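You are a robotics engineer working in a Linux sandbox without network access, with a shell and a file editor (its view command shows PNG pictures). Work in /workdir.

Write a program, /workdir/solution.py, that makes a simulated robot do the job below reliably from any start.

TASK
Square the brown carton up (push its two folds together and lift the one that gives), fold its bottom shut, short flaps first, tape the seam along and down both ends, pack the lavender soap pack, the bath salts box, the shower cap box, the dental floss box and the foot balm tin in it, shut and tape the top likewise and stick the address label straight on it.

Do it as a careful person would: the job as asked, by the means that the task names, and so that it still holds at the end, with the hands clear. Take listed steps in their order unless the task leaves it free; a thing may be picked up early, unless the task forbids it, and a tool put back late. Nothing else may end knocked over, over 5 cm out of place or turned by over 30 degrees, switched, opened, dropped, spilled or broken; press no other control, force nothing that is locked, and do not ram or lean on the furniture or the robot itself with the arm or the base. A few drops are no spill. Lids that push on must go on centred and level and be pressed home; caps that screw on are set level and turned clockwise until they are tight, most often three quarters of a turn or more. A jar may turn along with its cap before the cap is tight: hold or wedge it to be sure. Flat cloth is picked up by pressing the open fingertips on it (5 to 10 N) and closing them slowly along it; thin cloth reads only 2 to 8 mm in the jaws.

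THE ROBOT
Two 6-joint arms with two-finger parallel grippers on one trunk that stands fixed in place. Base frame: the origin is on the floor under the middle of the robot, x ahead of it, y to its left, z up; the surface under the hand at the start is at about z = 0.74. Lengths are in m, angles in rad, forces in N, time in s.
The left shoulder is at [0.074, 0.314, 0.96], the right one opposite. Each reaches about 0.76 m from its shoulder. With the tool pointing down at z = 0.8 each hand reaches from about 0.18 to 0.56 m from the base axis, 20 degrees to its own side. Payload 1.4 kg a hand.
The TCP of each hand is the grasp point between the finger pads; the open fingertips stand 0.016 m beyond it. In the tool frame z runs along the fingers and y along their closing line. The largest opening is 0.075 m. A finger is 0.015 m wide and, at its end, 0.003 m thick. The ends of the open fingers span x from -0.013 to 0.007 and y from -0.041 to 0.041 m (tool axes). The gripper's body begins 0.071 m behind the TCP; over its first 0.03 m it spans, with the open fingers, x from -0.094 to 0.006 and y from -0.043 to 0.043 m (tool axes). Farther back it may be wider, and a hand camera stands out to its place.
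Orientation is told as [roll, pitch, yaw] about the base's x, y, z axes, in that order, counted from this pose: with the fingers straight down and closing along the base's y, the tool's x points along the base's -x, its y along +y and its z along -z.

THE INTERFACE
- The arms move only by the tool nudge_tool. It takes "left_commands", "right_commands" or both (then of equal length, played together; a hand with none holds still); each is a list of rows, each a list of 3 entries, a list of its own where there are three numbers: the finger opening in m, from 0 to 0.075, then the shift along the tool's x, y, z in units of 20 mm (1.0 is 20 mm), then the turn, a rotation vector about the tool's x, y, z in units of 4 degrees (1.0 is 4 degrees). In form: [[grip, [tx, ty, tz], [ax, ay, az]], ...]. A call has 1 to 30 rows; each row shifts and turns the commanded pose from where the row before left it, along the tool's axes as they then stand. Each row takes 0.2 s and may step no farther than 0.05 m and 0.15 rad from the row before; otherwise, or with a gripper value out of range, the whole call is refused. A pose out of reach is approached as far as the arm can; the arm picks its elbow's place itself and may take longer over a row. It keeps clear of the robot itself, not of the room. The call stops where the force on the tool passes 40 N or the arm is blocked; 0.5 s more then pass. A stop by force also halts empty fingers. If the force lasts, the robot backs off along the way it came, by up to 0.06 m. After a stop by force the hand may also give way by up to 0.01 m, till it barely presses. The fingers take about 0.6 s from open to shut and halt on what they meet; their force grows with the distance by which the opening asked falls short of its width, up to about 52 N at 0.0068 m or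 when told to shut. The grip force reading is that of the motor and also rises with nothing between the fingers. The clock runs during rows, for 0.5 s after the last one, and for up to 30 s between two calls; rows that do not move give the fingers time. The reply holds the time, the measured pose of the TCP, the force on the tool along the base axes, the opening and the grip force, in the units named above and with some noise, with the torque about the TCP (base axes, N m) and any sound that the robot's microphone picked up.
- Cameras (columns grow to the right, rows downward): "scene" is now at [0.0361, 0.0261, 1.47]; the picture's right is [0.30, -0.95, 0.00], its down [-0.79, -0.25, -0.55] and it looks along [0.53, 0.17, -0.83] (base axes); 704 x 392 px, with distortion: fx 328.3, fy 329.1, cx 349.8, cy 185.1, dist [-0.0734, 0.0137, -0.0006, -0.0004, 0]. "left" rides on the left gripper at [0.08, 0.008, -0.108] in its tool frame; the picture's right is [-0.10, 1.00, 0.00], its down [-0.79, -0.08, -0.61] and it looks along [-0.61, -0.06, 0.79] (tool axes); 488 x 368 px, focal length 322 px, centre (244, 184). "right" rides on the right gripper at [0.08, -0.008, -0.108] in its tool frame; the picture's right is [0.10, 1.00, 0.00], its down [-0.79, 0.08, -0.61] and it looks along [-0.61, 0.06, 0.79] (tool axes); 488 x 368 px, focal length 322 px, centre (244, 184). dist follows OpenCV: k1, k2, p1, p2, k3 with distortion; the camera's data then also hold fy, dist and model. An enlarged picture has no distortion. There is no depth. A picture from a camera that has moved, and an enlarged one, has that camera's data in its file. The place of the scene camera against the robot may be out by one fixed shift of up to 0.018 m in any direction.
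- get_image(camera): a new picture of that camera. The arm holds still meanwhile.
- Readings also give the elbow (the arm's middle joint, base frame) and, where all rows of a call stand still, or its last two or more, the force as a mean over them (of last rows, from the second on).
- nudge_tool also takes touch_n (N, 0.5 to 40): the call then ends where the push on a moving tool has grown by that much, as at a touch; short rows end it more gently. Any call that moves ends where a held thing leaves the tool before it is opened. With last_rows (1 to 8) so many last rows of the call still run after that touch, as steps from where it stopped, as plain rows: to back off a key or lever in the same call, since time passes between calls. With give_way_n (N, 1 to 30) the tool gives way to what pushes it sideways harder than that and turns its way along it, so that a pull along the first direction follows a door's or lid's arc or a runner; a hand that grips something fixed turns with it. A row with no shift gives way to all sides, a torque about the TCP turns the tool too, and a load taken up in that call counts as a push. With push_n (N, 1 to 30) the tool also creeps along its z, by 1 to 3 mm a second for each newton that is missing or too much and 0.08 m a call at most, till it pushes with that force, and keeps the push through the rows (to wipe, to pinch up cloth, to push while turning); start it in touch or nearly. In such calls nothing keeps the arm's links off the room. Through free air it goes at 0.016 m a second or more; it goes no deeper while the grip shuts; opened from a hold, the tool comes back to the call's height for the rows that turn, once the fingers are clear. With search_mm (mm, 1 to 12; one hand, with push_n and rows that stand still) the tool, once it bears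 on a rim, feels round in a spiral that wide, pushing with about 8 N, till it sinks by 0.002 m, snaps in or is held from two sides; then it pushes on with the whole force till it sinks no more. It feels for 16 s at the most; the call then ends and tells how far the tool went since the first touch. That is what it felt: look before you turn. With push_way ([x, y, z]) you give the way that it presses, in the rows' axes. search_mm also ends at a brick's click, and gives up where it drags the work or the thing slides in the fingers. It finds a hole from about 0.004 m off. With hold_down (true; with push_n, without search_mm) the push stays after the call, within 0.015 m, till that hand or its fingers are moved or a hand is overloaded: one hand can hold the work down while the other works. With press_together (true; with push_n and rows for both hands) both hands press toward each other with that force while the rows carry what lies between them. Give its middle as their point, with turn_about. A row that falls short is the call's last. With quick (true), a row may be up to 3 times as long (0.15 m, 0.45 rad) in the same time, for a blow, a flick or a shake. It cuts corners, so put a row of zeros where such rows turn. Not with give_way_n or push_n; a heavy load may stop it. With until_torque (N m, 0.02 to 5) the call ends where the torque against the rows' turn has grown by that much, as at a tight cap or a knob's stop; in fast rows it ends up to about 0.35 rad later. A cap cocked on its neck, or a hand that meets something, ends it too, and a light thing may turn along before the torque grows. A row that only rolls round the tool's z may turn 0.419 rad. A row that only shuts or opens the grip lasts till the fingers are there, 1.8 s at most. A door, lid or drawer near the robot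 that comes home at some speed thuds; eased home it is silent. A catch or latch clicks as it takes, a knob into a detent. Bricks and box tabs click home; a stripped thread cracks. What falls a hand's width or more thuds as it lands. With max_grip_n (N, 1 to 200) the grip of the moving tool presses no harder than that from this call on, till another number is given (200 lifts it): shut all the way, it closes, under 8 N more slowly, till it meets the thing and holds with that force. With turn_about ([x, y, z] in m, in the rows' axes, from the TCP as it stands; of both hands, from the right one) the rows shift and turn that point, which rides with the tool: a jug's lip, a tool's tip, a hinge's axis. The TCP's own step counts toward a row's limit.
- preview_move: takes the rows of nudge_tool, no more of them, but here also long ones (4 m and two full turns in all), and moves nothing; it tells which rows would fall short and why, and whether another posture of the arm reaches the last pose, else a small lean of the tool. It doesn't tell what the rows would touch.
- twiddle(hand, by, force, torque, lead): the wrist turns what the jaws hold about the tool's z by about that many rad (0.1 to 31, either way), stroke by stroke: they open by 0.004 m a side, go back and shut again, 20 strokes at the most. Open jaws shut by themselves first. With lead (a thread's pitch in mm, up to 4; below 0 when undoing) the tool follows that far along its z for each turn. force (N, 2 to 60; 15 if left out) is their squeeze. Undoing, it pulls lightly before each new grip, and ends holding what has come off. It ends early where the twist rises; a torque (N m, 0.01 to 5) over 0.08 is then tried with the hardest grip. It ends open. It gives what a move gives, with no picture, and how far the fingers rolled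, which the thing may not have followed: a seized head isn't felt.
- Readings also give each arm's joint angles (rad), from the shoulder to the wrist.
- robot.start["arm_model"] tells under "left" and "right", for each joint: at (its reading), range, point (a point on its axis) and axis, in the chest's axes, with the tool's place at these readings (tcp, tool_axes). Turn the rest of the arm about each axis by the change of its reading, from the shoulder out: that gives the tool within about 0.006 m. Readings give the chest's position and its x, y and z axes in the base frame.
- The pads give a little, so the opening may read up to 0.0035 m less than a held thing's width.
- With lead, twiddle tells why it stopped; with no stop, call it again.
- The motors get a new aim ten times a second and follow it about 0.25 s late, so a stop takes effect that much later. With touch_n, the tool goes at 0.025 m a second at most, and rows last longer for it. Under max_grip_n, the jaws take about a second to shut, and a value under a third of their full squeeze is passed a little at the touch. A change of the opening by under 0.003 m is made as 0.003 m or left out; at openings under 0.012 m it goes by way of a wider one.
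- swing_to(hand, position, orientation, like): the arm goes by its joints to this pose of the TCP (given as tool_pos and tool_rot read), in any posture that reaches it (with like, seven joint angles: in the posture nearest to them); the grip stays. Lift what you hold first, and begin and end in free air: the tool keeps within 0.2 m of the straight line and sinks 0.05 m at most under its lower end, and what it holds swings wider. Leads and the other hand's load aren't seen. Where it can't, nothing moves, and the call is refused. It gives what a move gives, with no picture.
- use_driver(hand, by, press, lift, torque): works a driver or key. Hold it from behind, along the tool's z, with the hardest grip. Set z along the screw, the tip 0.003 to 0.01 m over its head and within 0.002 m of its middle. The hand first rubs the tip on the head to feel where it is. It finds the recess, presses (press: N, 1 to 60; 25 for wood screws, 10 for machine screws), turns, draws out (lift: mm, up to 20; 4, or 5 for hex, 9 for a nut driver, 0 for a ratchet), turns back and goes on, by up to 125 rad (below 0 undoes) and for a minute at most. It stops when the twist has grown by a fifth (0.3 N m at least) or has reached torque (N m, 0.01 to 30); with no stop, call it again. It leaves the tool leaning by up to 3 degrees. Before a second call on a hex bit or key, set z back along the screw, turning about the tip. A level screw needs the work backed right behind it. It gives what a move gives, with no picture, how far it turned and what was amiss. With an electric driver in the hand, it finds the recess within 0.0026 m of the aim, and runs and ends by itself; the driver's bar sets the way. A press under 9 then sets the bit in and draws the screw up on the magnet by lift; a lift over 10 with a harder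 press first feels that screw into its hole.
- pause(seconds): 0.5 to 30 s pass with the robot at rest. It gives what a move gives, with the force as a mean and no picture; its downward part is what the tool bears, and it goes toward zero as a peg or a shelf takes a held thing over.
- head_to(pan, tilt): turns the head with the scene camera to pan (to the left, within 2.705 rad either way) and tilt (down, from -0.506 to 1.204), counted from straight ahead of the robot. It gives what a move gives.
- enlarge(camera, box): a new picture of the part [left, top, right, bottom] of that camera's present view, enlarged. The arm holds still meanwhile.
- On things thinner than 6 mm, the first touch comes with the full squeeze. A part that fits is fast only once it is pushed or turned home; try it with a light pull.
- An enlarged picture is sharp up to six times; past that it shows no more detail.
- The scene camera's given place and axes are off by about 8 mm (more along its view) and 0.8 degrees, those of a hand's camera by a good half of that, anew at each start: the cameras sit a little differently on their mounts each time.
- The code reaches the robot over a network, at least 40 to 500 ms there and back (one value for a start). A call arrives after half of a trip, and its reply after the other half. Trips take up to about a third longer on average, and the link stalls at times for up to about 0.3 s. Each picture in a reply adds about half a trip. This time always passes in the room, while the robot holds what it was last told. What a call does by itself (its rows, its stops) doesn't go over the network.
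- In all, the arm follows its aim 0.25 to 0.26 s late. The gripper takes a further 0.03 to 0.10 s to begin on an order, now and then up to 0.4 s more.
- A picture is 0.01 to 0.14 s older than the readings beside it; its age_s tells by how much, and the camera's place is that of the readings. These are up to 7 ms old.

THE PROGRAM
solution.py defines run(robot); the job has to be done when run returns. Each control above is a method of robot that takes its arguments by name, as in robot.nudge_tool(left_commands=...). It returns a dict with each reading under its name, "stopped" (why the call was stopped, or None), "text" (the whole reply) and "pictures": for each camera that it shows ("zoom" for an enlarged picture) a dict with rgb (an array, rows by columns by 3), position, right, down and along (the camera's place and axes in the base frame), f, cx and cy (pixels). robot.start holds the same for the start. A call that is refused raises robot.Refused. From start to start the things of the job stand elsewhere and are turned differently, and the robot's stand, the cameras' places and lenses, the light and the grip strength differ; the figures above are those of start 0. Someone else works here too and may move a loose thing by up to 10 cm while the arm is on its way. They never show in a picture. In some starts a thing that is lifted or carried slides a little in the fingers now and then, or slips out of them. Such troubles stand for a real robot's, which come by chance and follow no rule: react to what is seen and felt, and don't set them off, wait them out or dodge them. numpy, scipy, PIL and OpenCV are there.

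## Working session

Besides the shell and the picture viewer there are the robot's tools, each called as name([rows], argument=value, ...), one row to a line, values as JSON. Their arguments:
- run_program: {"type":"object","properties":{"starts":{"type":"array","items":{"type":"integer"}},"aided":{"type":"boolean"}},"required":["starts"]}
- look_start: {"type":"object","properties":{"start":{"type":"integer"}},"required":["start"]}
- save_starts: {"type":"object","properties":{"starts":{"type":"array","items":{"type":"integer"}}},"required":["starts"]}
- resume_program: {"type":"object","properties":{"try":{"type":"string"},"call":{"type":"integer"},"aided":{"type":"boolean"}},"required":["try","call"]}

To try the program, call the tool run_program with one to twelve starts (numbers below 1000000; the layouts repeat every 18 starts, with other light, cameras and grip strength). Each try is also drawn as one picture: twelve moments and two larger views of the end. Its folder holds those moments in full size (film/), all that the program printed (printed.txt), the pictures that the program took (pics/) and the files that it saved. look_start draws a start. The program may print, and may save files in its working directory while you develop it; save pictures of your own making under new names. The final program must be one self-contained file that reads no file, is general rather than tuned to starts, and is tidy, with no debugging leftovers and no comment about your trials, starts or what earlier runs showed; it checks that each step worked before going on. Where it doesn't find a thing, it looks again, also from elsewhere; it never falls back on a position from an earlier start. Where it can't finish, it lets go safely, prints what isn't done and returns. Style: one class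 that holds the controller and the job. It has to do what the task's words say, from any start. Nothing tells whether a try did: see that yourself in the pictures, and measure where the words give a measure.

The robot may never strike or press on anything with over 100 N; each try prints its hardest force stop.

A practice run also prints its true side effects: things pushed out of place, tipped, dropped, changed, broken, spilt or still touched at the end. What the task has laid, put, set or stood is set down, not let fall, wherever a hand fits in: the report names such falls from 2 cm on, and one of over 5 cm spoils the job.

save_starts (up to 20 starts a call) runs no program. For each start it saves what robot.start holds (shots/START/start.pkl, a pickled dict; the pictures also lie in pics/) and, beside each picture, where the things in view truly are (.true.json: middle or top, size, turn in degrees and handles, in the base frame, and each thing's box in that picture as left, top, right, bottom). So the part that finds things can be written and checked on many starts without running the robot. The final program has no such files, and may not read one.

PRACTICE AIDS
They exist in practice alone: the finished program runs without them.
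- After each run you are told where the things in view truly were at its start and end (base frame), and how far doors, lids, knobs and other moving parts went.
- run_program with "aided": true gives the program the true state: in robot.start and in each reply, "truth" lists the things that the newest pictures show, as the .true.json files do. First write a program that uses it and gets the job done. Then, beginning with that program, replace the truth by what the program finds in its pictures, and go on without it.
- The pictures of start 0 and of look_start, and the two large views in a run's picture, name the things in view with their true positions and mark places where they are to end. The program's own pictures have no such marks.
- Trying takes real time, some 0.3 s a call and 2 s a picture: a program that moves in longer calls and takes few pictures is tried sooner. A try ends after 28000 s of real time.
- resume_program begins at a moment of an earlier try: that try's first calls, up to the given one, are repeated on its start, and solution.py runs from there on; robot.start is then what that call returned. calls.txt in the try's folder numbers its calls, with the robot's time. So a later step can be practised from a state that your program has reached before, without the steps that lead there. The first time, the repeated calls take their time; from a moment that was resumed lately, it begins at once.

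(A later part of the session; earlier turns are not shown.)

View /workdir/v/m0.png

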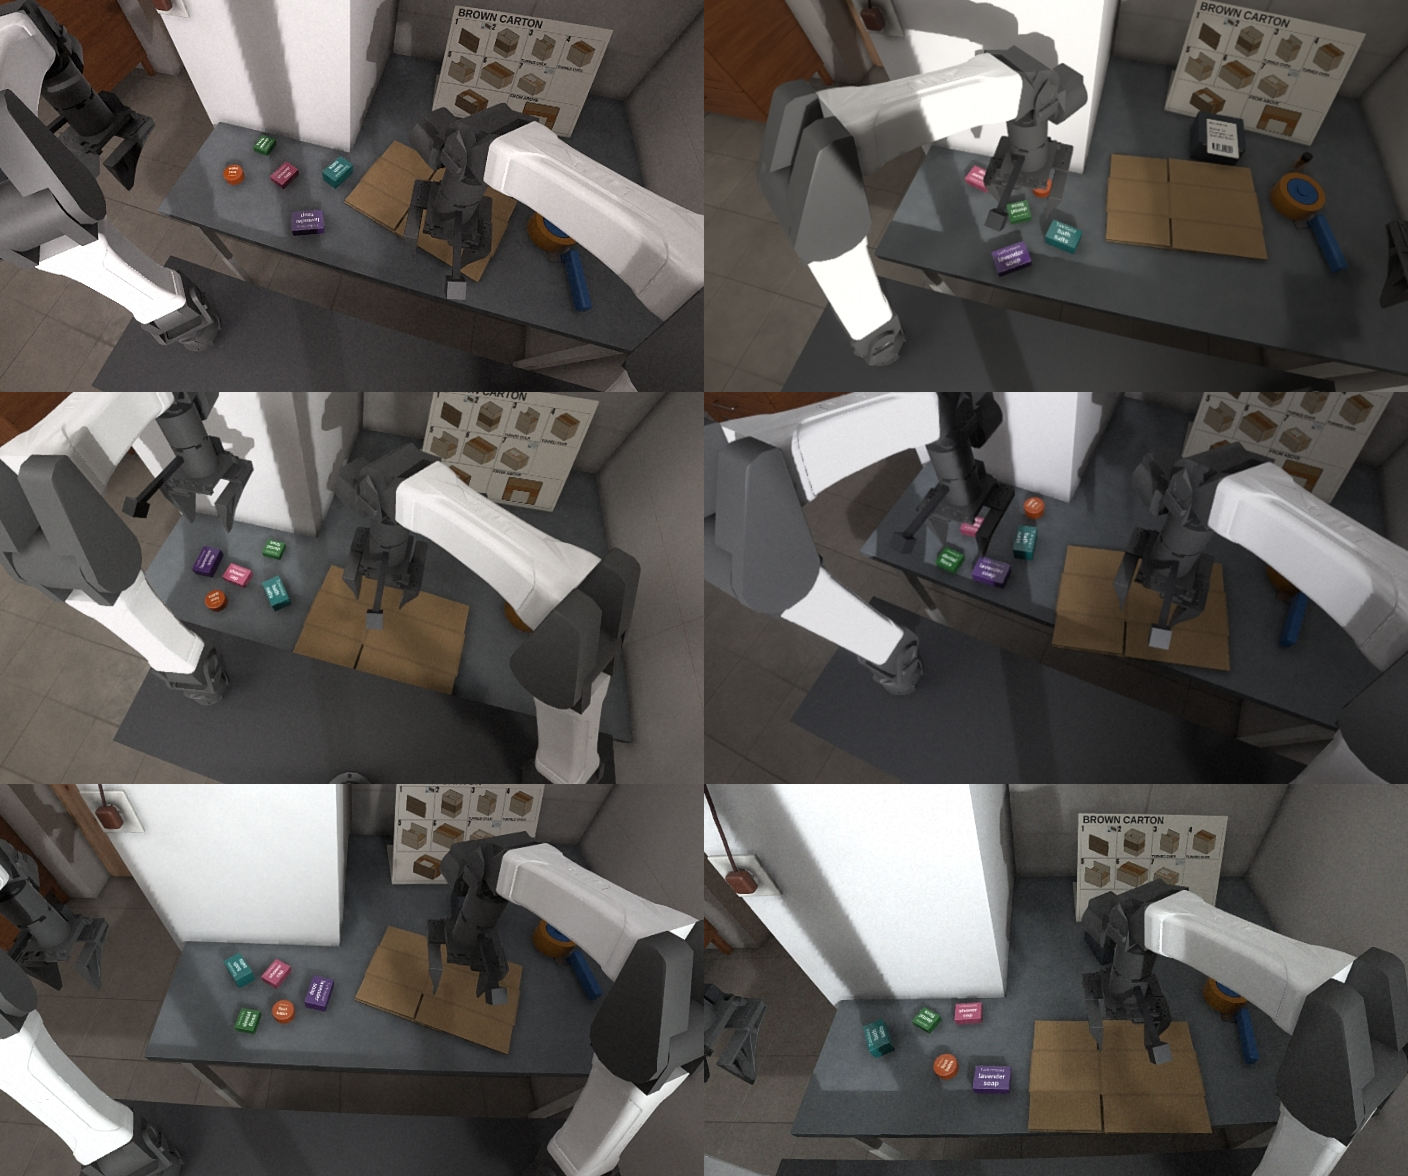

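View /workdir/v/m1.png

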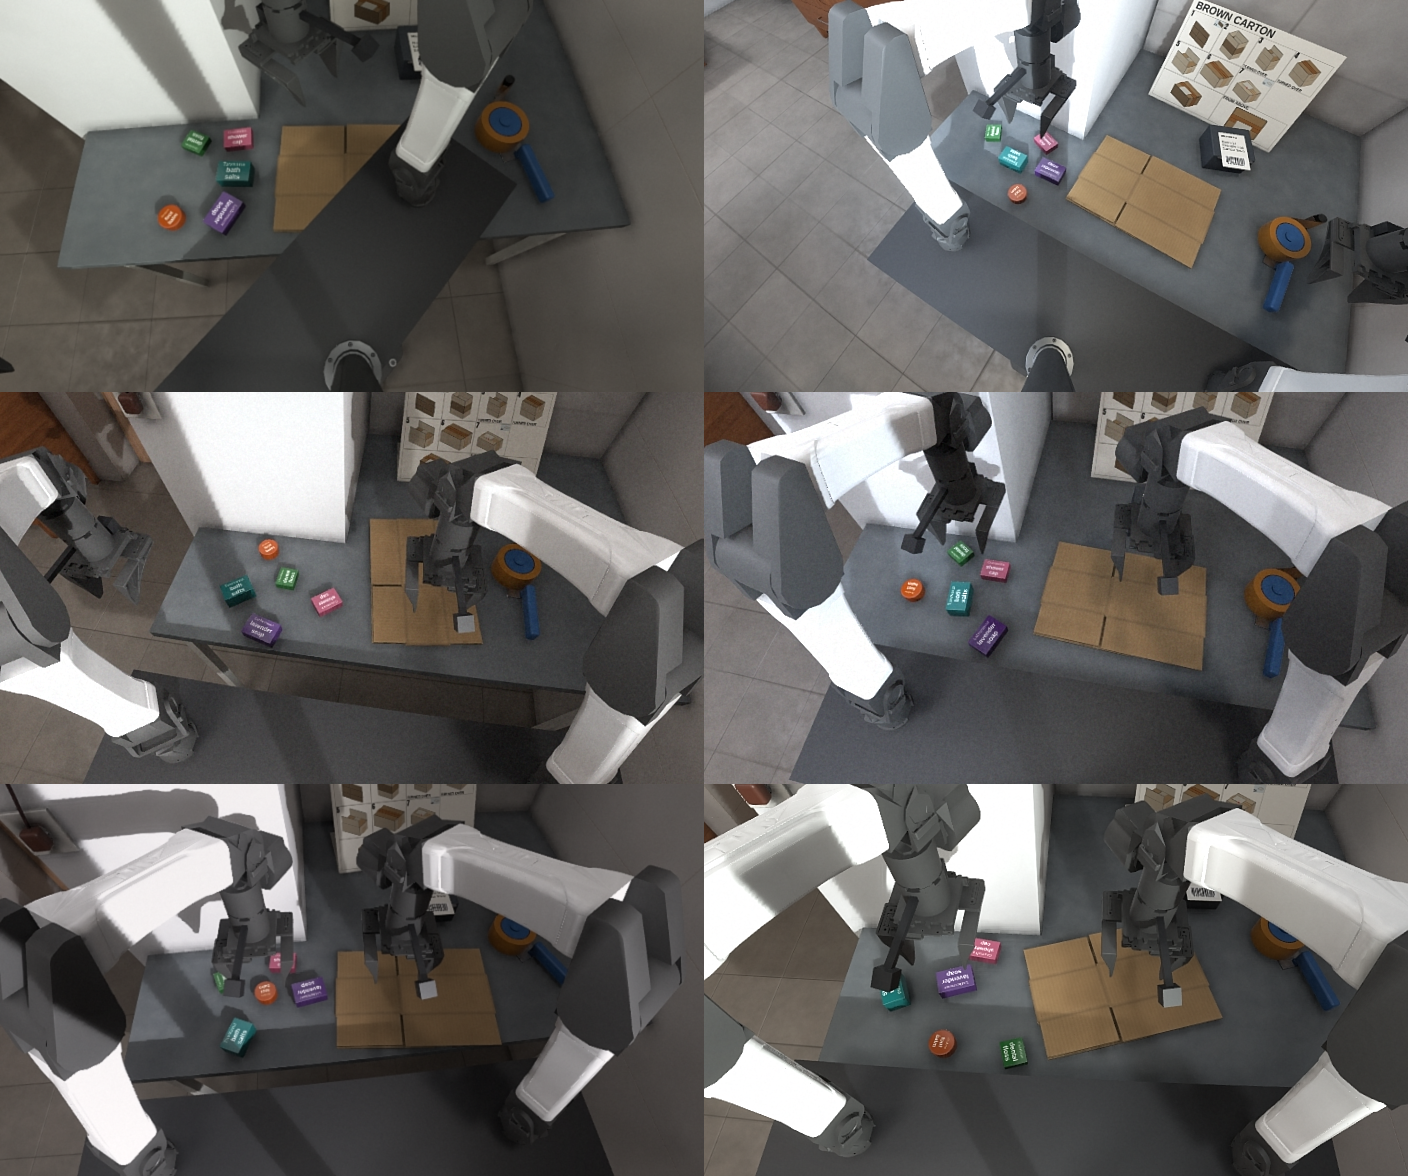

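View /workdir/v/m2.png

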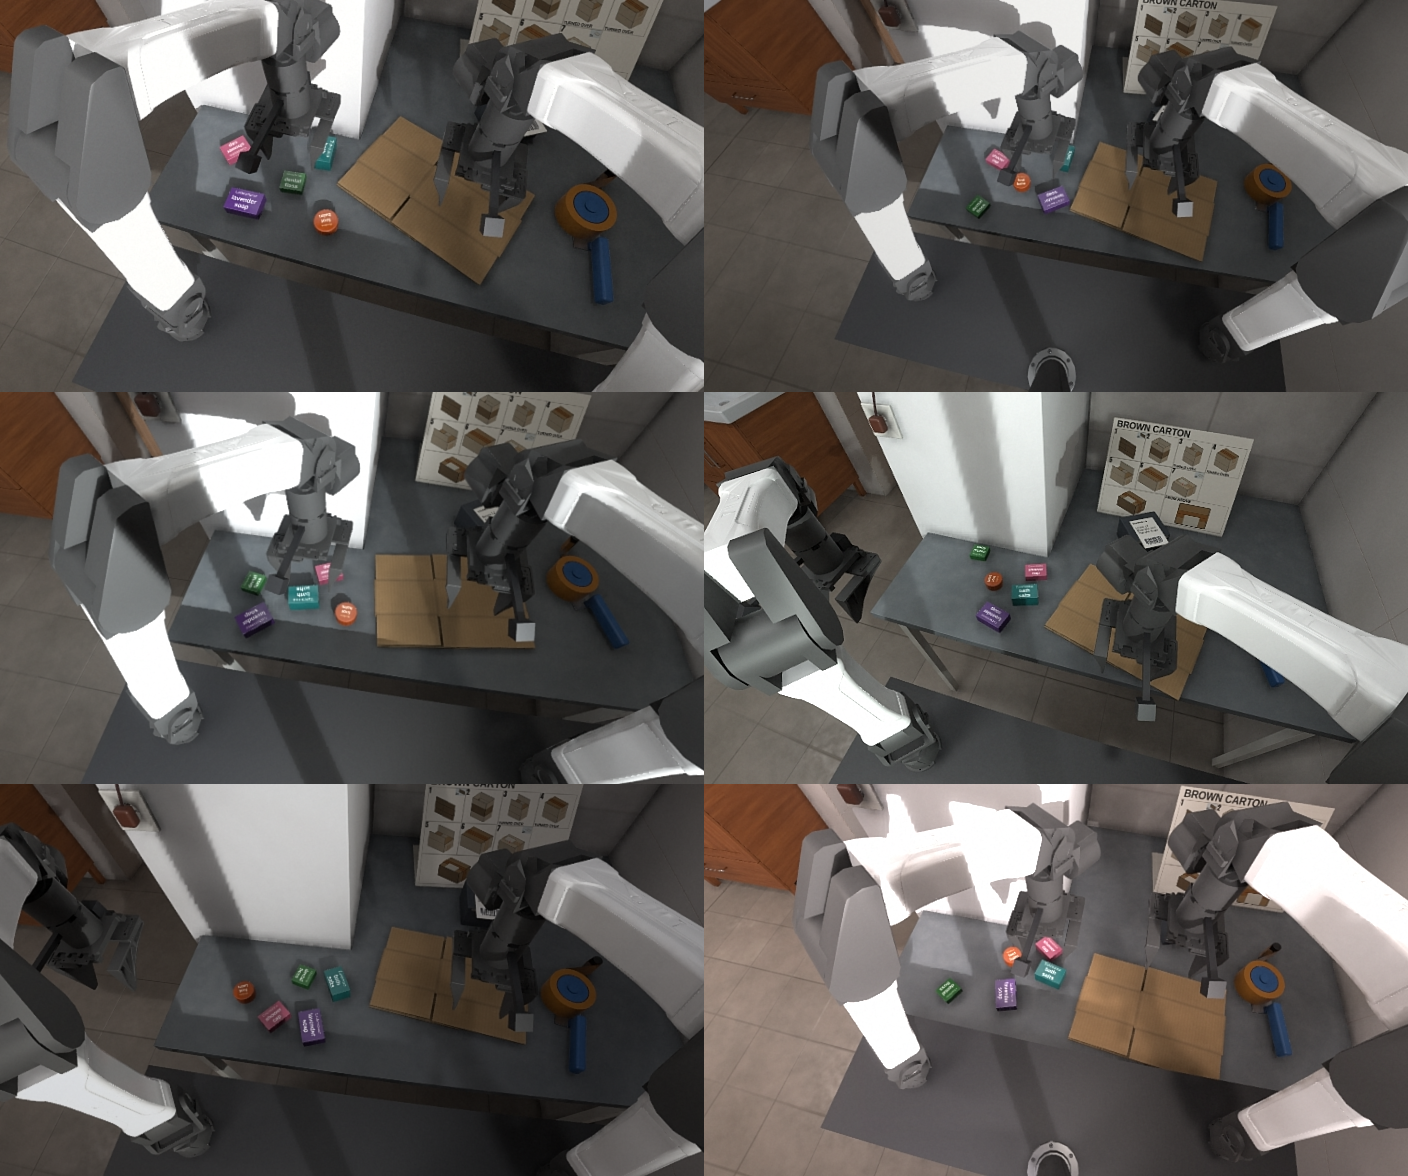

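```bash
cd /workdir; python3 -c "
import json,pickle
for s in range(18):
    T={}
    for c in ['scene','left','right']:
        for t in json.load(open(f'shots/{s}/pics/000_{c}.true.json'))['things']:
            T[t['name']]=t
    d=pickle.load(open(f'shots/{s}/start.pkl','rb'))
    print('---',s,'L',d['left_tool_pos'],d['left_tool_rot'],'R',d['right_tool_pos'],d['right_tool_rot'],'chest',d['chest position'],d['chest axes'][0],'head',d['head pan, tilt'])
    for n,t in T.items():
        if 'flap' in n: continue
        print('   ',n,{k:v for k,v in t.items() if k not in('name','box','moves','shut_open','tilt','foot_top_z')})
" | grep -v -e plug -e soap -e salts -e shower -e floss -e balm | cut -c1-220
```

```text
--- 0 L [0.2147, 0.5123, 1.0238] [0.023, 0.003, 0.003] R [0.2711, -0.0484, 0.9562] [0.005, -0.018, 0.002] chest [-0.0001, 0.0002, 0.9598] [1.0, -0.0002, 0.0] head [0.307, 0.986]
    brown carton inside {'top': [0.49, 0.038, 0.818], 'size': [0.208, 0.138], 'yaw': -108.0}
    brown carton back wall {'centre': [0.486, -0.119, 0.751], 'axis': [-0.95, 0.31, 0.0], 'pivot': [0.452, -0.223, 0.749], 'now': 178.0}
    brown carton left wall {'centre': [0.543, 0.057, 0.748], 'axis': [-0.95, 0.31, 0.0], 'pivot': [0.52, -0.014, 0.749], 'now': 2.0}
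    blue tape gun {'centre': [0.476, -0.358, 0.769], 'size': [0.307, 0.125, 0.058], 'yaw': 10.0, 'handles': [[0.387, -0.391, 0.769]]}
--- 1 L [0.3118, 0.1202, 0.9568] [-0.014, -0.007, -0.002] R [0.2566, -0.4719, 0.9996] [-0.007, 0.002, -0.002] chest [-0.0001, -0.0, 0.9598] [1.0, -0.0002, 0.0] head [0.227, 0.984]
    brown carton {'centre': [0.517, -0.131, 0.742], 'size': [0.22, 0.101, 0.004], 'yaw': -85.0}
    brown carton inside {'top': [0.473, -0.135, 0.818], 'size': [0.208, 0.138], 'yaw': -85.0}
    address label {'centre': [0.692, -0.28, 0.815], 'size': [0.076, 0.114, 0.0], 'yaw': -90.0}
    brown carton left wall {'centre': [0.514, -0.096, 0.748], 'axis': [-1.0, -0.08, 0.0], 'pivot': [0.52, -0.171, 0.749], 'now': 2.0}
    blue tape gun {'centre': [0.556, -0.496, 0.769], 'size': [0.307, 0.125, 0.058], 'yaw': 14.0, 'handles': [[0.469, -0.536, 0.769]]}
    brown carton back wall {'centre': [0.53, -0.281, 0.751], 'axis': [-1.0, -0.08, 0.0], 'pivot': [0.539, -0.39, 0.749], 'now': 178.0}
--- 2 L [0.3123, 0.3631, 1.0221] [0.014, -0.014, -0.012] R [0.2718, 0.0418, 0.9565] [0.005, -0.016, 0.007] chest [-0.0, -0.0, 0.9599] [1.0, -0.0002, 0.0] head [0.26, 1.079]
    brown carton {'centre': [0.298, 0.084, 0.742], 'size': [0.22, 0.101, 0.004], 'yaw': -95.0}
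    brown carton inside {'top': [0.253, 0.088, 0.818], 'size': [0.208, 0.138], 'yaw': -95.0}
    brown carton left wall {'centre': [0.3, 0.119, 0.748], 'axis': [-1.0, 0.08, 0.0], 'pivot': [0.294, 0.045, 0.749], 'now': 2.0}
    brown carton back wall {'centre': [0.286, -0.065, 0.751], 'axis': [-1.0, 0.08, 0.0], 'pivot': [0.277, -0.175, 0.749], 'now': 178.0}
    blue tape gun {'centre': [0.399, -0.349, 0.769], 'size': [0.307, 0.125, 0.058], 'yaw': 28.0, 'handles': [[0.325, -0.408, 0.769]]}
--- 3 L [0.2782, 0.2824, 0.9547] [0.009, -0.007, -0.003] R [0.2724, -0.0353, 0.9564] [0.002, -0.012, 0.005] chest [-0.0, 0.0, 0.9601] [1.0, -0.0002, 0.0] head [0.38, 1.075]
    brown carton {'centre': [0.379, 0.023, 0.742], 'size': [0.22, 0.101, 0.004], 'yaw': -77.0}
    brown carton inside {'top': [0.336, 0.013, 0.818], 'size': [0.208, 0.138], 'yaw': -77.0}
    address label {'centre': [0.731, -0.111, 0.815], 'size': [0.076, 0.114, 0.0], 'yaw': -102.0}
    brown carton left wall {'centre': [0.371, 0.057, 0.748], 'axis': [-0.98, -0.22, 0.0], 'pivot': [0.388, -0.016, 0.749], 'now': 2.0}
    brown carton back wall {'centre': [0.412, -0.124, 0.751], 'axis': [-0.98, -0.22, 0.0], 'pivot': [0.436, -0.231, 0.749], 'now': 178.0}
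--- 4 L [0.3344, 0.5158, 0.9572] [0.023, -0.006, 0.002] R [0.3556, -0.1711, 0.9565] [0.016, -0.007, 0.002] chest [0.0, -0.0, 0.9599] [1.0, -0.0002, 0.0] head [0.038, 0.977]
    brown carton inside {'top': [0.483, -0.123, 0.818], 'size': [0.208, 0.138], 'yaw': -110.0}
    brown carton back wall {'centre': [0.472, -0.279, 0.751], 'axis': [-0.94, 0.35, 0.0], 'pivot': [0.434, -0.382, 0.749], 'now': 178.0}
    brown carton left wall {'centre': [0.537, -0.105, 0.748], 'axis': [-0.94, 0.35, 0.0], 'pivot': [0.511, -0.176, 0.749], 'now': 2.0}
--- 5 L [0.2502, 0.4805, 0.991] [0.008, -0.004, 0.003] R [0.3129, -0.1189, 0.9566] [0.023, -0.017, 0.002] chest [-0.0001, 0.0002, 0.96] [1.0, -0.0002, 0.0] head [-0.037, 0.892]
    brown carton inside {'top': [0.309, -0.075, 0.818], 'size': [0.208, 0.138], 'yaw': -93.0}
    brown carton back wall {'centre': [0.345, -0.228, 0.751], 'axis': [-1.0, 0.05, 0.0], 'pivot': [0.339, -0.337, 0.749], 'now': 178.0}
    brown carton left wall {'centre': [0.355, -0.043, 0.748], 'axis': [-1.0, 0.05, 0.0], 'pivot': [0.351, -0.118, 0.749], 'now': 2.0}
    blue tape gun {'centre': [0.504, -0.464, 0.769], 'size': [0.307, 0.125, 0.058], 'yaw': -10.0, 'handles': [[0.409, -0.464, 0.769]]}
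--- 6 L [0.3137, 0.3472, 0.9531] [0.01, 0.021, 0.005] R [0.2734, -0.2848, 0.9927] [0.012, -0.014, 0.002] chest [-0.0001, -0.0001, 0.96] [1.0, 0.0, 0.0] head [-0.85, 1.192]
    brown carton inside {'top': [0.209, -0.213, 0.818], 'size': [0.208, 0.138], 'yaw': -140.0}
    address label {'centre': [0.251, -0.619, 0.815], 'size': [0.076, 0.114, 0.0], 'yaw': -135.0}
    brown carton left wall {'centre': [0.265, -0.224, 0.748], 'axis': [-0.65, 0.76, 0.0], 'pivot': [0.208, -0.273, 0.749], 'now': 2.0}
    brown carton back wall {'centre': [0.124, -0.344, 0.751], 'axis': [-0.65, 0.76, 0.0], 'pivot': [0.04, -0.415, 0.749], 'now': 178.0}
    label feeder {'centre': [0.269, -0.637, 0.777], 'size': [0.12, 0.118, 0.075], 'yaw': -135.0}
--- 7 L [0.3036, 0.2539, 0.9987] [-0.002, -0.009, 0.0] R [0.3001, -0.3947, 0.9538] [-0.018, 0.019, -0.004] chest [-0.0, 0.0001, 0.96] [1.0, -0.0002, 0.0] head [0.517, 1.112]
    brown carton {'centre': [0.426, 0.039, 0.742], 'size': [0.22, 0.101, 0.004], 'yaw': -92.0}
    brown carton inside {'top': [0.381, 0.041, 0.818], 'size': [0.208, 0.138], 'yaw': -92.0}
    address label {'centre': [0.635, -0.202, 0.815], 'size': [0.076, 0.114, 0.0], 'yaw': -69.0}
    blue tape gun {'centre': [0.433, -0.408, 0.769], 'size': [0.307, 0.125, 0.058], 'yaw': -7.0, 'handles': [[0.338, -0.413, 0.769]]}
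    brown carton left wall {'centre': [0.427, 0.074, 0.748], 'axis': [-1.0, 0.04, 0.0], 'pivot': [0.424, -0.001, 0.749], 'now': 2.0}
    brown carton right wall {'centre': [0.418, -0.146, 0.744], 'axis': [-1.0, 0.04, 0.0], 'pivot': [0.421, -0.071, 0.743], 'now': 2.0}
    brown carton back wall {'centre': [0.419, -0.111, 0.751], 'axis': [-1.0, 0.04, 0.0], 'pivot': [0.415, -0.221, 0.749], 'now': 178.0}
--- 8 L [0.262, 0.4644, 0.9551] [-0.002, -0.002, 0.005] R [0.3179, -0.1, 0.9567] [0.019, -0.005, 0.002] chest [0.0002, 0.0, 0.96] [1.0, 0.0, 0.0] head [0.138, 1.005]
    brown carton {'centre': [0.451, -0.115, 0.742], 'size': [0.22, 0.101, 0.004], 'yaw': 7.0}
    brown carton inside {'top': [0.456, -0.159, 0.818], 'size': [0.208, 0.138], 'yaw': 7.0}
    brown carton left wall {'centre': [0.416, -0.119, 0.748], 'axis': [0.12, -0.99, 0.0], 'pivot': [0.49, -0.11, 0.749], 'now': 2.0}
    brown carton back wall {'centre': [0.599, -0.097, 0.751], 'axis': [0.12, -0.99, 0.0], 'pivot': [0.709, -0.083, 0.749], 'now': 178.0}
--- 9 L [0.3471, 0.2392, 0.9559] [0.009, -0.01, -0.002] R [0.3276, -0.0788, 0.9562] [0.003, -0.023, 0.003] chest [0.0001, -0.0, 0.96] [1.0, -0.0002, 0.0] head [0.173, 1.087]
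    brown carton {'centre': [0.39, -0.009, 0.742], 'size': [0.22, 0.101, 0.004], 'yaw': -94.0}
    brown carton inside {'top': [0.345, -0.005, 0.818], 'size': [0.208, 0.138], 'yaw': -94.0}
    address label {'centre': [0.591, -0.138, 0.815], 'size': [0.076, 0.114, 0.0], 'yaw': -92.0}
    brown carton back wall {'centre': [0.379, -0.158, 0.751], 'axis': [-1.0, 0.07, 0.0], 'pivot': [0.372, -0.268, 0.749], 'now': 178.0}
    brown carton left wall {'centre': [0.392, 0.027, 0.748], 'axis': [-1.0, 0.07, 0.0], 'pivot': [0.387, -0.048, 0.749], 'now': 2.0}
--- 10 L [0.319, 0.1009, 0.9576] [-0.024, -0.012, -0.005] R [0.3091, -0.1242, 0.9561] [0.017, -0.005, 0.005] chest [0.0, -0.0, 0.9602] [1.0, -0.0002, 0.0] head [-0.11, 1.037]
    brown carton {'centre': [0.374, -0.124, 0.742], 'size': [0.22, 0.101, 0.004], 'yaw': -95.0}
    brown carton inside {'top': [0.33, -0.12, 0.818], 'size': [0.208, 0.138], 'yaw': -95.0}
    address label {'centre': [0.603, -0.29, 0.815], 'size': [0.076, 0.114, 0.0], 'yaw': -91.0}
    brown carton left wall {'centre': [0.377, -0.089, 0.748], 'axis': [-1.0, 0.1, 0.0], 'pivot': [0.37, -0.164, 0.749], 'now': 2.0}
    brown carton back wall {'centre': [0.36, -0.273, 0.751], 'axis': [-1.0, 0.1, 0.0], 'pivot': [0.349, -0.383, 0.749], 'now': 178.0}
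--- 11 L [0.2884, 0.1731, 0.9964] [0.005, -0.011, 0.0] R [0.3093, -0.1233, 0.9561] [0.014, -0.002, 0.005] chest [0.0, 0.0001, 0.9601] [1.0, -0.0002, 0.0] head [0.042, 1.08]
    brown carton {'centre': [0.37, -0.054, 0.742], 'size': [0.22, 0.101, 0.004], 'yaw': -74.0}
    brown carton inside {'top': [0.328, -0.066, 0.818], 'size': [0.208, 0.138], 'yaw': -74.0}
    address label {'centre': [0.625, -0.309, 0.815], 'size': [0.076, 0.114, 0.0], 'yaw': -89.0}
    brown carton left wall {'centre': [0.361, -0.02, 0.748], 'axis': [-0.96, -0.28, 0.0], 'pivot': [0.381, -0.092, 0.749], 'now': 2.0}
    brown carton back wall {'centre': [0.412, -0.198, 0.751], 'axis': [-0.96, -0.28, 0.0], 'pivot': [0.442, -0.304, 0.749], 'now': 178.0}
--- 12 L [0.3336, 0.2149, 0.9553] [0.007, -0.007, 0.002] R [0.3242, -0.0778, 0.9566] [0.014, -0.003, 0.005] chest [-0.0002, -0.0001, 0.9599] [1.0, 0.0, 0.0] head [0.264, 1.051]
    brown carton {'centre': [0.492, 0.017, 0.742], 'size': [0.22, 0.101, 0.004], 'yaw': -113.0}
    brown carton inside {'top': [0.451, 0.034, 0.818], 'size': [0.208, 0.138], 'yaw': -113.0}
    address label {'centre': [0.671, -0.206, 0.815], 'size': [0.076, 0.114, 0.0], 'yaw': -61.0}
    brown carton back wall {'centre': [0.432, -0.121, 0.751], 'axis': [-0.92, 0.4, 0.0], 'pivot': [0.389, -0.222, 0.749], 'now': 178.0}
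    brown carton left wall {'centre': [0.506, 0.049, 0.748], 'axis': [-0.92, 0.4, 0.0], 'pivot': [0.476, -0.02, 0.749], 'now': 2.0}
--- 13 L [0.3198, 0.1069, 0.956] [0.007, -0.016, 0.0] R [0.3065, -0.1341, 0.9812] [0.013, -0.005, -0.002] chest [-0.0001, -0.0, 0.9599] [1.0, -0.0002, 0.0] head [0.192, 1.089]
    brown carton {'centre': [0.428, -0.11, 0.742], 'size': [0.22, 0.101, 0.004], 'yaw': -103.0}
    brown carton inside {'top': [0.384, -0.099, 0.818], 'size': [0.208, 0.138], 'yaw': -103.0}
    address label {'centre': [0.665, -0.236, 0.815], 'size': [0.076, 0.114, 0.0], 'yaw': -117.0}
    brown carton left wall {'centre': [0.436, -0.075, 0.748], 'axis': [-0.97, 0.23, 0.0], 'pivot': [0.419, -0.148, 0.749], 'now': 2.0}
    brown carton back wall {'centre': [0.394, -0.256, 0.751], 'axis': [-0.97, 0.23, 0.0], 'pivot': [0.369, -0.363, 0.749], 'now': 178.0}
--- 14 L [0.3126, 0.1176, 0.9565] [-0.023, -0.008, -0.005] R [0.2942, -0.1556, 0.992] [0.012, -0.002, 0.004] chest [-0.0002, 0.0001, 0.9601] [1.0, -0.0002, 0.0] head [0.14, 1.044]
    brown carton {'centre': [0.429, -0.108, 0.742], 'size': [0.22, 0.101, 0.004], 'yaw': -83.0}
    brown carton inside {'top': [0.385, -0.114, 0.818], 'size': [0.208, 0.138], 'yaw': -83.0}
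    address label {'centre': [0.651, -0.292, 0.815], 'size': [0.076, 0.114, 0.0], 'yaw': -56.0}
    brown carton left wall {'centre': [0.424, -0.074, 0.748], 'axis': [-0.99, -0.13, 0.0], 'pivot': [0.434, -0.148, 0.749], 'now': 2.0}
    brown carton back wall {'centre': [0.448, -0.257, 0.751], 'axis': [-0.99, -0.13, 0.0], 'pivot': [0.462, -0.366, 0.749], 'now': 178.0}
--- 15 L [0.2063, 0.5167, 1.0043] [0.016, 0.014, 0.004] R [0.2681, -0.0267, 0.9569] [-0.002, 0.014, 0.005] chest [0.0, 0.0001, 0.9602] [1.0, -0.0002, 0.0] head [0.281, 0.923]
    brown carton inside {'top': [0.468, 0.061, 0.818], 'size': [0.208, 0.138], 'yaw': -107.0}
    address label {'centre': [0.768, -0.033, 0.815], 'size': [0.076, 0.114, 0.0], 'yaw': -59.0}
    brown carton back wall {'centre': [0.468, -0.095, 0.751], 'axis': [-0.96, 0.28, 0.0], 'pivot': [0.437, -0.2, 0.749], 'now': 178.0}
    brown carton left wall {'centre': [0.521, 0.082, 0.748], 'axis': [-0.96, 0.28, 0.0], 'pivot': [0.5, 0.011, 0.749], 'now': 2.0}
--- 16 L [0.255, 0.4718, 0.9981] [0.0, 0.0, 0.006] R [0.3014, -0.1439, 0.9811] [0.016, -0.007, 0.002] chest [0.0, -0.0, 0.9598] [1.0, -0.0002, 0.0] head [0.134, 1.018]
    brown carton inside {'top': [0.459, -0.085, 0.818], 'size': [0.208, 0.138], 'yaw': -99.0}
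    address label {'centre': [0.7, -0.255, 0.815], 'size': [0.076, 0.114, 0.0], 'yaw': -90.0}
    brown carton back wall {'centre': [0.481, -0.24, 0.751], 'axis': [-0.99, 0.15, 0.0], 'pivot': [0.465, -0.349, 0.749], 'now': 178.0}
    brown carton left wall {'centre': [0.509, -0.057, 0.748], 'axis': [-0.99, 0.15, 0.0], 'pivot': [0.498, -0.131, 0.749], 'now': 2.0}
--- 17 L [0.3141, 0.1039, 0.9568] [0.0, 0.012, -0.007] R [0.3053, -0.135, 1.0088] [0.014, -0.004, 0.004] chest [0.0001, 0.0, 0.96] [1.0, -0.0002, 0.0] head [0.211, 1.1]
    brown carton {'centre': [0.325, -0.104, 0.742], 'size': [0.22, 0.101, 0.004], 'yaw': -97.0}
    brown carton inside {'top': [0.281, -0.099, 0.818], 'size': [0.208, 0.138], 'yaw': -97.0}
    address label {'centre': [0.574, -0.249, 0.815], 'size': [0.076, 0.114, 0.0], 'yaw': -71.0}
    brown carton left wall {'centre': [0.329, -0.07, 0.748], 'axis': [-0.99, 0.11, 0.0], 'pivot': [0.321, -0.144, 0.749], 'now': 2.0}
    brown carton back wall {'centre': [0.308, -0.253, 0.751], 'axis': [-0.99, 0.11, 0.0], 'pivot': [0.296, -0.363, 0.749], 'now': 178.0}
```

look_start(start=1)

```text
clock: 0.0
left_tool_pos: [0.3118, 0.1202, 0.9568]
left_tool_rot: [-0.014, -0.007, -0.002]
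left_force: [0.2, 0.6, 0.0]
left_moment: [-0.02, -0.01, -0.01]
left_grip_width: 0.075
left_finger_force: 0.1
left_joint angles: [0.543, 0.274, 0.0, 1.604, 1.25, 1.562, 0.541]
left_elbow: [0.1379, 0.2531, 1.2141]
right_tool_pos: [0.2566, -0.4719, 0.9996]
right_tool_rot: [-0.007, 0.002, -0.002]
right_force: [-0.4, 0.9, -0.2]
right_moment: [0.04, -0.03, -0.02]
right_grip_width: 0.075
right_finger_force: 0.0
right_joint angles: [-0.618, 0.089, 0.0, 1.655, 1.396, 1.578, -0.614]
right_elbow: [0.0959, -0.325, 1.2231]
chest position: [-0.0001, -0.0, 0.9598]
chest axes: [[1.0, -0.0002, 0.0], [0.0002, 1.0, 0.0], [0.0, 0.0, 1.0]]
head pan, tilt: [0.227, 0.984]
pictures: runs/002_start1/pics/000_scene.png, runs/002_start1/pics/000_right.png, runs/002_start1/pics/000_left.png
```

View /workdir/runs/002_start1/pics/000_scene.png

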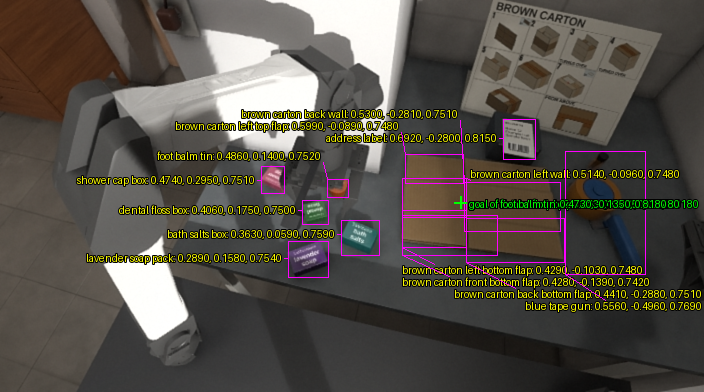

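```bash
cd /workdir; python3 -c "
import json,pickle
for s in [7]:
    T={}
    for c in ['scene','left','right']:
        for t in json.load(open(f'shots/{s}/pics/000_{c}.true.json'))['things']:
            T[t['name']]=t
    for n,t in T.items():
        print(t)
"; cat > solution.py <<'E'
import numpy as np
from PIL import Image
def run(robot):
    print([m for m in dir(robot) if not m.startswith('_')])
    robot.head_to(pan=0.0, tilt=0.6)
    r=robot.get_image(camera='scene')
    print(r['text'])
    r=robot.head_to(pan=-0.1, tilt=0.62)
    r=robot.get_image(camera='scene')
    for t in r.get('truth',[]): print(t)
E
```

```text
{'name': 'brown carton', 'centre': [0.426, 0.039, 0.742], 'size': [0.22, 0.101, 0.004], 'yaw': -92.0, 'tilt': 0, 'foot_top_z': [0.74, 0.743]}
{'name': 'lavender soap pack', 'centre': [0.353, 0.226, 0.754], 'size': [0.075, 0.05, 0.028], 'yaw': 92.0, 'tilt': 0, 'foot_top_z': [0.74, 0.768]}
{'name': 'brown carton inside', 'top': [0.381, 0.041, 0.818], 'size': [0.208, 0.138], 'yaw': -92.0}
{'name': 'bath salts box', 'centre': [0.33, 0.336, 0.759], 'size': [0.07, 0.045, 0.038], 'yaw': 92.0, 'tilt': 0, 'foot_top_z': [0.74, 0.778]}
{'name': 'shower cap box', 'centre': [0.433, 0.288, 0.751], 'size': [0.062, 0.045, 0.022], 'yaw': -112.0, 'tilt': 0, 'foot_top_z': [0.74, 0.762]}
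{'name': 'dental floss box', 'centre': [0.385, 0.445, 0.75], 'size': [0.05, 0.045, 0.02], 'yaw': 28.0, 'tilt': 0, 'foot_top_z': [0.74, 0.76]}
{'name': 'foot balm tin', 'centre': [0.248, 0.269, 0.752], 'size': [0.051, 0.051, 0.025], 'yaw': 164.0, 'tilt': 0, 'foot_top_z': [0.74, 0.765]}
{'name': 'address label', 'centre': [0.635, -0.202, 0.815], 'size': [0.076, 0.114, 0.0], 'yaw': -69.0, 'tilt': 0, 'foot_top_z': [0.814, 0.816], 'box': [314, 303, 328, 340]}
{'name': 'blue tape gun', 'centre': [0.433, -0.408, 0.769], 'size': [0.307, 0.125, 0.058], 'yaw': -7.0, 'tilt': 0, 'foot_top_z': [0.74, 0.798], 'handles': [[0.338, -0.413, 0.769]], 'box': [155, 25, 263, 273]}
{'name': 'brown carton left bottom flap', 'centre': [0.342, 0.078, 0.748], 'handles': [[0.311, 0.055, 0.749]], 'moves': 'turns', 'axis': [-0.04, -1.0, 0.03], 'pivot': [0.38, 0.076, 0.748], 'now': 0.0, 'shut_open': [90.0, 0.0]}
{'name': 'brown carton right bottom flap', 'centre': [0.333, -0.142, 0.744], 'handles': [[0.304, -0.117, 0.744]], 'moves': 'turns', 'axis': [0.04, 1.0, -0.03], 'pivot': [0.371, -0.144, 0.744], 'now': -0.0, 'shut_open': [90.0, 0.0], 'box': [394, 69, 429, 134]}
{'name': 'brown carton left wall', 'centre': [0.427, 0.074, 0.748], 'moves': 'turns', 'axis': [-1.0, 0.04, 0.0], 'pivot': [0.424, -0.001, 0.749], 'now': 2.0, 'shut_open': [90.0, 0.0]}
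{'name': 'brown carton front bottom flap', 'centre': [0.337, 0.043, 0.742], 'handles': [[0.309, 0.08, 0.742]], 'moves': 'turns', 'axis': [0.04, 1.0, 0.0], 'pivot': [0.375, 0.041, 0.742], 'now': 0.0, 'shut_open': [90.0, 0.0]}
{'name': 'brown carton right wall', 'centre': [0.418, -0.146, 0.744], 'moves': 'turns', 'axis': [-1.0, 0.04, 0.0], 'pivot': [0.421, -0.071, 0.743], 'now': 2.0, 'shut_open': [90.0, 0.0], 'box': [364, 136, 391, 189]}
{'name': 'brown carton back bottom flap', 'centre': [0.331, -0.107, 0.751], 'handles': [[0.299, -0.141, 0.751]], 'moves': 'turns', 'axis': [-0.04, -1.0, 0.0], 'pivot': [0.369, -0.109, 0.751], 'now': 0.0, 'shut_open': [90.0, 0.0], 'box': [396, 66, 488, 152]}
{'name': 'brown carton back wall', 'centre': [0.419, -0.111, 0.751], 'moves': 'turns', 'axis': [-1.0, 0.04, 0.0], 'pivot': [0.415, -0.221, 0.749], 'now': 178.0, 'shut_open': [90.0, 0.0], 'box': [365, 134, 488, 224]}
```

```bash
cd /workdir; cat > solution.py <<'E'
import numpy as np
from PIL import Image
def run(robot):
    print([m for m in dir(robot) if not m.startswith('_')])
    r=robot.enlarge(camera='scene',box=[460,0,670,150])
    print(r['text'])
    print({k:(v.shape if k=='rgb' else v) for k,v in r['pictures']['zoom'].items()})
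    r=robot.enlarge(camera='scene',box=[470,10,570,80])
    r=robot.enlarge(camera='scene',box=[560,20,660,90])
    r=robot.enlarge(camera='scene',box=[460,50,560,120])
    r=robot.enlarge(camera='scene',box=[540,75,640,145])
    r=robot.enlarge(camera='scene',box=[520,140,700,280])
    r=robot.enlarge(camera='scene',box=[470,100,570,170])
    r=robot.enlarge(camera='scene',box=[390,140,580,270])
    r=robot.get_image(camera='right')
    for t in r.get('truth',[]): print(t)
E
```

```text
(no output)
```

run_program(starts=[1], aided=true)

```text
start 1: the program ran to its end; ended at 5 s after 9 calls; force stops 0; side effects: none; picture: runs/003_start1/film.png
truly, at the start (base frame, m): brown carton middle [0.517, -0.131, 0.742], turned -85.0 degrees; lavender soap pack middle [0.289, 0.158, 0.754], turned -56.0 degrees; brown carton inside top [0.473, -0.135, 0.818], turned -85.0 degrees; bath salts box middle [0.363, 0.059, 0.759], turned -101.0 degrees; shower cap box middle [0.474, 0.295, 0.751], turned 76.0 degrees; dental floss box middle [0.406, 0.175, 0.75], turned 119.0 degrees; foot balm tin middle [0.486, 0.14, 0.752], turned 167.0 degrees; address label middle [0.692, -0.28, 0.815], turned -90.0 degrees; brown carton left bottom flap middle [0.429, -0.103, 0.748], turned to 0.0 degrees (shut 90.0, open 0.0); brown carton right bottom flap middle [0.448, -0.323, 0.744], turned to -0.0 degrees (shut 90.0, open 0.0); brown carton front bottom flap middle [0.428, -0.139, 0.742], turned to 0.0 degrees (shut 90.0, open 0.0); brown carton back bottom flap middle [0.441, -0.288, 0.751], turned to 0.0 degrees (shut 90.0, open 0.0); brown carton left wall middle [0.514, -0.096, 0.748], turned to 2.0 degrees (shut 90.0, open 0.0); blue tape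 gun middle [0.556, -0.496, 0.769], turned 14.0 degrees; brown carton left top flap middle [0.599, -0.089, 0.748], turned to 0.0 degrees (shut 90.0, open 0.0); brown carton back wall middle [0.53, -0.281, 0.751], turned to 178.0 degrees (shut 90.0, open 0.0)
truly, at the end (base frame, m): brown carton middle [0.517, -0.131, 0.742], turned -85.0 degrees; lavender soap pack middle [0.289, 0.158, 0.754], turned -56.0 degrees; brown carton inside top [0.473, -0.135, 0.818], turned -85.0 degrees; bath salts box middle [0.363, 0.059, 0.759], turned -101.0 degrees; shower cap box middle [0.474, 0.295, 0.751], turned 76.0 degrees; dental floss box middle [0.406, 0.175, 0.75], turned 119.0 degrees; foot balm tin middle [0.486, 0.14, 0.752], turned 167.0 degrees; address label middle [0.692, -0.28, 0.815], turned -90.0 degrees; brown carton left bottom flap middle [0.429, -0.103, 0.748], turned to 0.0 degrees (shut 90.0, open 0.0); brown carton right bottom flap middle [0.448, -0.323, 0.744], turned to -0.0 degrees (shut 90.0, open 0.0); brown carton front bottom flap middle [0.428, -0.139, 0.742], turned to 0.0 degrees (shut 90.0, open 0.0); brown carton back bottom flap middle [0.441, -0.288, 0.751], turned to 0.0 degrees (shut 90.0, open 0.0); brown carton left wall middle [0.514, -0.096, 0.748], turned to 2.0 degrees (shut 90.0, open 0.0); blue tape gun middle [0.556, -0.496, 0.769], turned 14.0 degrees; brown carton left top flap middle [0.599, -0.089, 0.748], turned to 0.0 degrees (shut 90.0, open 0.0); brown carton back wall middle [0.53, -0.281, 0.751], turned to 178.0 degrees (shut 90.0, open 0.0)
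truly, parts that move: brown carton left bottom flap turns from 90 (shut) to 0 (open) degrees: 0 at the start, 0 to 0 on the way, 0 at the end; brown carton right bottom flap turns from 90 (shut) to 0 (open) degrees: -0 at the start, -0 to -0 on the way, -0 at the end; brown carton front bottom flap turns from 90 (shut) to 0 (open) degrees: 0 at the start, 0 to 0 on the way, 0 at the end; brown carton back bottom flap turns from 90 (shut) to 0 (open) degrees: 0 at the start, 0 to 0 on the way, 0 at the end; brown carton left wall turns from 90 (shut) to 0 (open) degrees: 2 at the start, 2 to 2 on the way, 2 at the end; brown carton left top flap turns from 90 (shut) to 0 (open) degrees: 0 at the start, 0 to 0 on the way, 0 at the end; brown carton back wall turns from 90 (shut) to 0 (open) degrees: 178 at the start, 178 to 178 on the way, 178 at the end
rton inside', 'top': [0.473, -0.135, 0.818], 'size': [0.208, 0.138], 'yaw': -85.0}
{'name': 'bath salts box', 'centre': [0.363, 0.059, 0.759], 'size': [0.07, 0.045, 0.038], 'yaw': -101.0, 'tilt': 0, 'foot_top_z': [0.74, 0.778]}
{'name': 'shower cap box', 'centre': [0.474, 0.295, 0.751], 'size': [0.062, 0.045, 0.022], 'yaw': 76.0, 'tilt': 0, 'foot_top_z': [0.74, 0.762]}
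{'name': 'dental floss box', 'centre': [0.406, 0.175, 0.75], 'size': [0.05, 0.045, 0.02], 'yaw': 119.0, 'tilt': 0, 'foot_top_z': [0.74, 0.76]}
{'name': 'foot balm tin', 'centre': [0.486, 0.14, 0.752], 'size': [0.051, 0.051, 0.025], 'yaw': 167.0, 'tilt': 0, 'foot_top_z': [0.74, 0.765]}
{'name': 'address label', 'centre': [0.692, -0.28, 0.815], 'size': [0.076, 0.114, 0.0], 'yaw': -90.0, 'tilt': 0, 'foot_top_z': [0.814, 0.816]}
{'name': 'brown carton left bottom flap', 'centre': [0.429, -0.103, 0.748], 'handles': [[0.402, -0.13, 0.749]], 'moves': 'turns', 'axis': [0.08, -1.0, 0.03], 'pivot': [0.467, -0.1, 0.748], 'now': 0.0, 'shut_open': [90.0, 0.0]}
{'name': 'brown carton right bottom flap', 'centre': [0.448, -0.323, 0.744], 'handles': [[0.416, -0.301, 0.744]], 'moves': 'turns', 'axis': [-0.08, 1.0, -0.03], 'pivot': [0.486, -0.319, 0.744], 'now': -0.0, 'shut_open': [90.0, 0.0]}
{'name': 'brown carton front bottom flap', 'centre': [0.428, -0.139, 0.742], 'handles': [[0.396, -0.106, 0.742]], 'moves': 'turns', 'axis': [-0.08, 1.0, 0.0], 'pivot': [0.466, -0.135, 0.742], 'now': 0.0, 'shut_open': [90.0, 0.0]}
{'name': 'brown carton back bottom flap', 'centre': [0.441, -0.288, 0.751], 'handles': [[0.414, -0.326, 0.751]], 'moves': 'turns', 'axis': [0.08, -1.0, 0.0], 'pivot': [0.479, -0.285, 0.751], 'now': 0.0, 'shut_open': [90.0, 0.0]}
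{'name': 'brown carton left wall', 'centre': [0.514, -0.096, 0.748], 'moves': 'turns', 'axis': [-1.0, -0.08, 0.0], 'pivot': [0.52, -0.171, 0.749], 'now': 2.0, 'shut_open': [90.0, 0.0]}
{'name': 'blue tape gun', 'centre': [0.556, -0.496, 0.769], 'size': [0.307, 0.125, 0.058], 'yaw': 14.0, 'tilt': 0, 'foot_top_z': [0.74, 0.798], 'handles': [[0.469, -0.536, 0.769]]}
{'name': 'brown carton left top flap', 'centre': [0.599, -0.089, 0.748], 'handles': [[0.628, -0.086, 0.748]], 'moves': 'turns', 'axis': [-0.08, 1.0, -0.03], 'pivot': [0.561, -0.092, 0.748], 'now': 0.0, 'shut_open': [90.0, 0.0]}
{'name': 'brown carton back wall', 'centre': [0.53, -0.281, 0.751], 'moves': 'turns', 'axis': [-1.0, -0.08, 0.0], 'pivot': [0.539, -0.39, 0.749], 'now': 178.0, 'shut_open': [90.0, 0.0]}
```

```bash
cd /workdir; ls -R runs/003_start1; head -c 2500 runs/003_start1/printed.txt; cat runs/003_start1/calls.txt
```

```text
runs/003_start1:
calls.txt
film
film.png
pics
printed.txt
solution.py

runs/003_start1/film:
00_0s.png
01_0s.png
02_0s.png
03_0s.png
04_0s.png
05_0s.png
06_5s.png
07_5s.png
08_5s.png
09_5s.png
10_5s.png
11_5s.png

runs/003_start1/pics:
000_left.json
000_left.png
000_right.json
000_right.png
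000_scene.json
000_scene.png
001_zoom.json
001_zoom.png
002_zoom.json
002_zoom.png
003_zoom.json
003_zoom.png
004_zoom.json
004_zoom.png
005_zoom.json
005_zoom.png
006_zoom.json
006_zoom.png
007_zoom.json
007_zoom.png
008_zoom.json
008_zoom.png
009_right.json
009_right.png
['Refused', 'start']
2.39 times; it has an f, cx and cy of its own
{'position': array([0.0382, 0.0195, 1.4702]), 'right': array([ 0.2254, -0.9743,  0.    ]), 'down': array([-0.8113, -0.1877, -0.5538]), 'along': array([ 0.5395,  0.1248, -0.8327]), 'f': 834.6, 'cx': -193.4, 'cy': 474.5, 'age_s': 0.043, 'rgb': (390, 704, 3)}
{'name': 'brown carton', 'centre': [0.517, -0.131, 0.742], 'size': [0.22, 0.101, 0.004], 'yaw': -85.0, 'tilt': 0, 'foot_top_z': [0.74, 0.743]}
{'name': 'lavender soap pack', 'centre': [0.289, 0.158, 0.754], 'size': [0.075, 0.05, 0.028], 'yaw': -56.0, 'tilt': 0, 'foot_top_z': [0.74, 0.768]}
{'name': 'brown carton inside', 'top': [0.473, -0.135, 0.818], 'size': [0.208, 0.138], 'yaw': -85.0}
{'name': 'bath salts box', 'centre': [0.363, 0.059, 0.759], 'size': [0.07, 0.045, 0.038], 'yaw': -101.0, 'tilt': 0, 'foot_top_z': [0.74, 0.778]}
{'name': 'shower cap box', 'centre': [0.474, 0.295, 0.751], 'size': [0.062, 0.045, 0.022], 'yaw': 76.0, 'tilt': 0, 'foot_top_z': [0.74, 0.762]}
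{'name': 'dental floss box', 'centre': [0.406, 0.175, 0.75], 'size': [0.05, 0.045, 0.02], 'yaw': 119.0, 'tilt': 0, 'foot_top_z': [0.74, 0.76]}
{'name': 'foot balm tin', 'centre': [0.486, 0.14, 0.752], 'size': [0.051, 0.051, 0.025], 'yaw': 167.0, 'tilt': 0, 'foot_top_z': [0.74, 0.765]}
{'name': 'address label', 'centre': [0.692, -0.28, 0.815], 'size': [0.076, 0.114, 0.0], 'yaw': -90.0, 'tilt': 0, 'foot_top_z': [0.814, 0.816]}
{'name': 'brown carton left bottom flap', 'centre': [0.429, -0.103, 0.748], 'handles': [[0.402, -0.13, 0.749]], 'moves': 'turns', 'axis': [0.08, -1.0, 0.03], 'pivot': [0.467, -0.1, 0.748], 'now': 0.0, 'shut_open': [90.0, 0.0]}
{'name': 'brown carton right bottom flap', 'centre': [0.448, -0.323, 0.744], 'handles': [[0.416, -0.301, 0.744]], 'moves': 'turns', 'axis': [-0.08, 1.0, -0.03], 'pivot': [0.486, -0.319, 0.744], 'now': -0.0, 'shut_open': [90.0, 0.0]}
{'name': 'brown carton front bottom flap', 'centre': [0.428, -0.139, 0.742], 'handles': [[0.396, -0.106, 0.742]], 'moves': 'turns', 'axis': [-0.08, 1.0, 0.0], 'pivot': [0.466, -0.135, 0.742], 'now': 0.0, 'shut_open': [90.0, 0.0]}
{'name': 'brown carton back bottom flap', 'centre': [0.441, -0.288, 0.751], 'handles': [[0.414, -0.326, 0.751]], 'moves': 'turns', 'axis': [0.08, -1.0, 0.0], 'pivot': [0.479, -0.285, 0.751], 'now': 0.0, 'shut_open': [90.0, 0.0]}
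{'name': 'brown carton left wall', 'centre': [0.514, -0.096, 0.748], 'moves': 'turns', 'axis': [-1.0, -0.08, 0.0], 'pivot': [0.52, -0.171, 0.749], 1 0.2 s enlarge
2 0.8 s enlarge
3 1.3 s enlarge
4 1.9 s enlarge
5 2.5 s enlarge
6 3.0 s enlarge
7 3.6 s enlarge
8 4.2 s enlarge
9 4.7 s get_image
```

```bash
cd /workdir; cat > mont.py <<'E'
import sys
from PIL import Image, ImageDraw
def mont(files,out,cols=2,scale=1.0,labels=True):
    ims=[Image.open(f).convert('RGB') for f in files]
    ims=[i.resize((int(i.width*scale),int(i.height*scale)),Image.LANCZOS) for i in ims]
    w=max(i.width for i in ims);h=max(i.height for i in ims)
    rows=(len(ims)+cols-1)//cols
    W=Image.new('RGB',(w*cols,h*rows))
    for k,i in enumerate(ims):
        if labels: ImageDraw.Draw(i).text((3,3),'/'.join(files[k].split('/')[-3:]).replace('/pics',''),fill=(255,255,0))
        W.paste(i,((k%cols)*w,(k//cols)*h))
    W.save(out)
if __name__=='__main__':
    mont(sys.argv[4:],sys.argv[1],int(sys.argv[2]),float(sys.argv[3]))
E
python3 mont.py v/a.png 2 1 runs/003_start1/pics/00[1-8]_zoom.png
```

```text
(no output)
```

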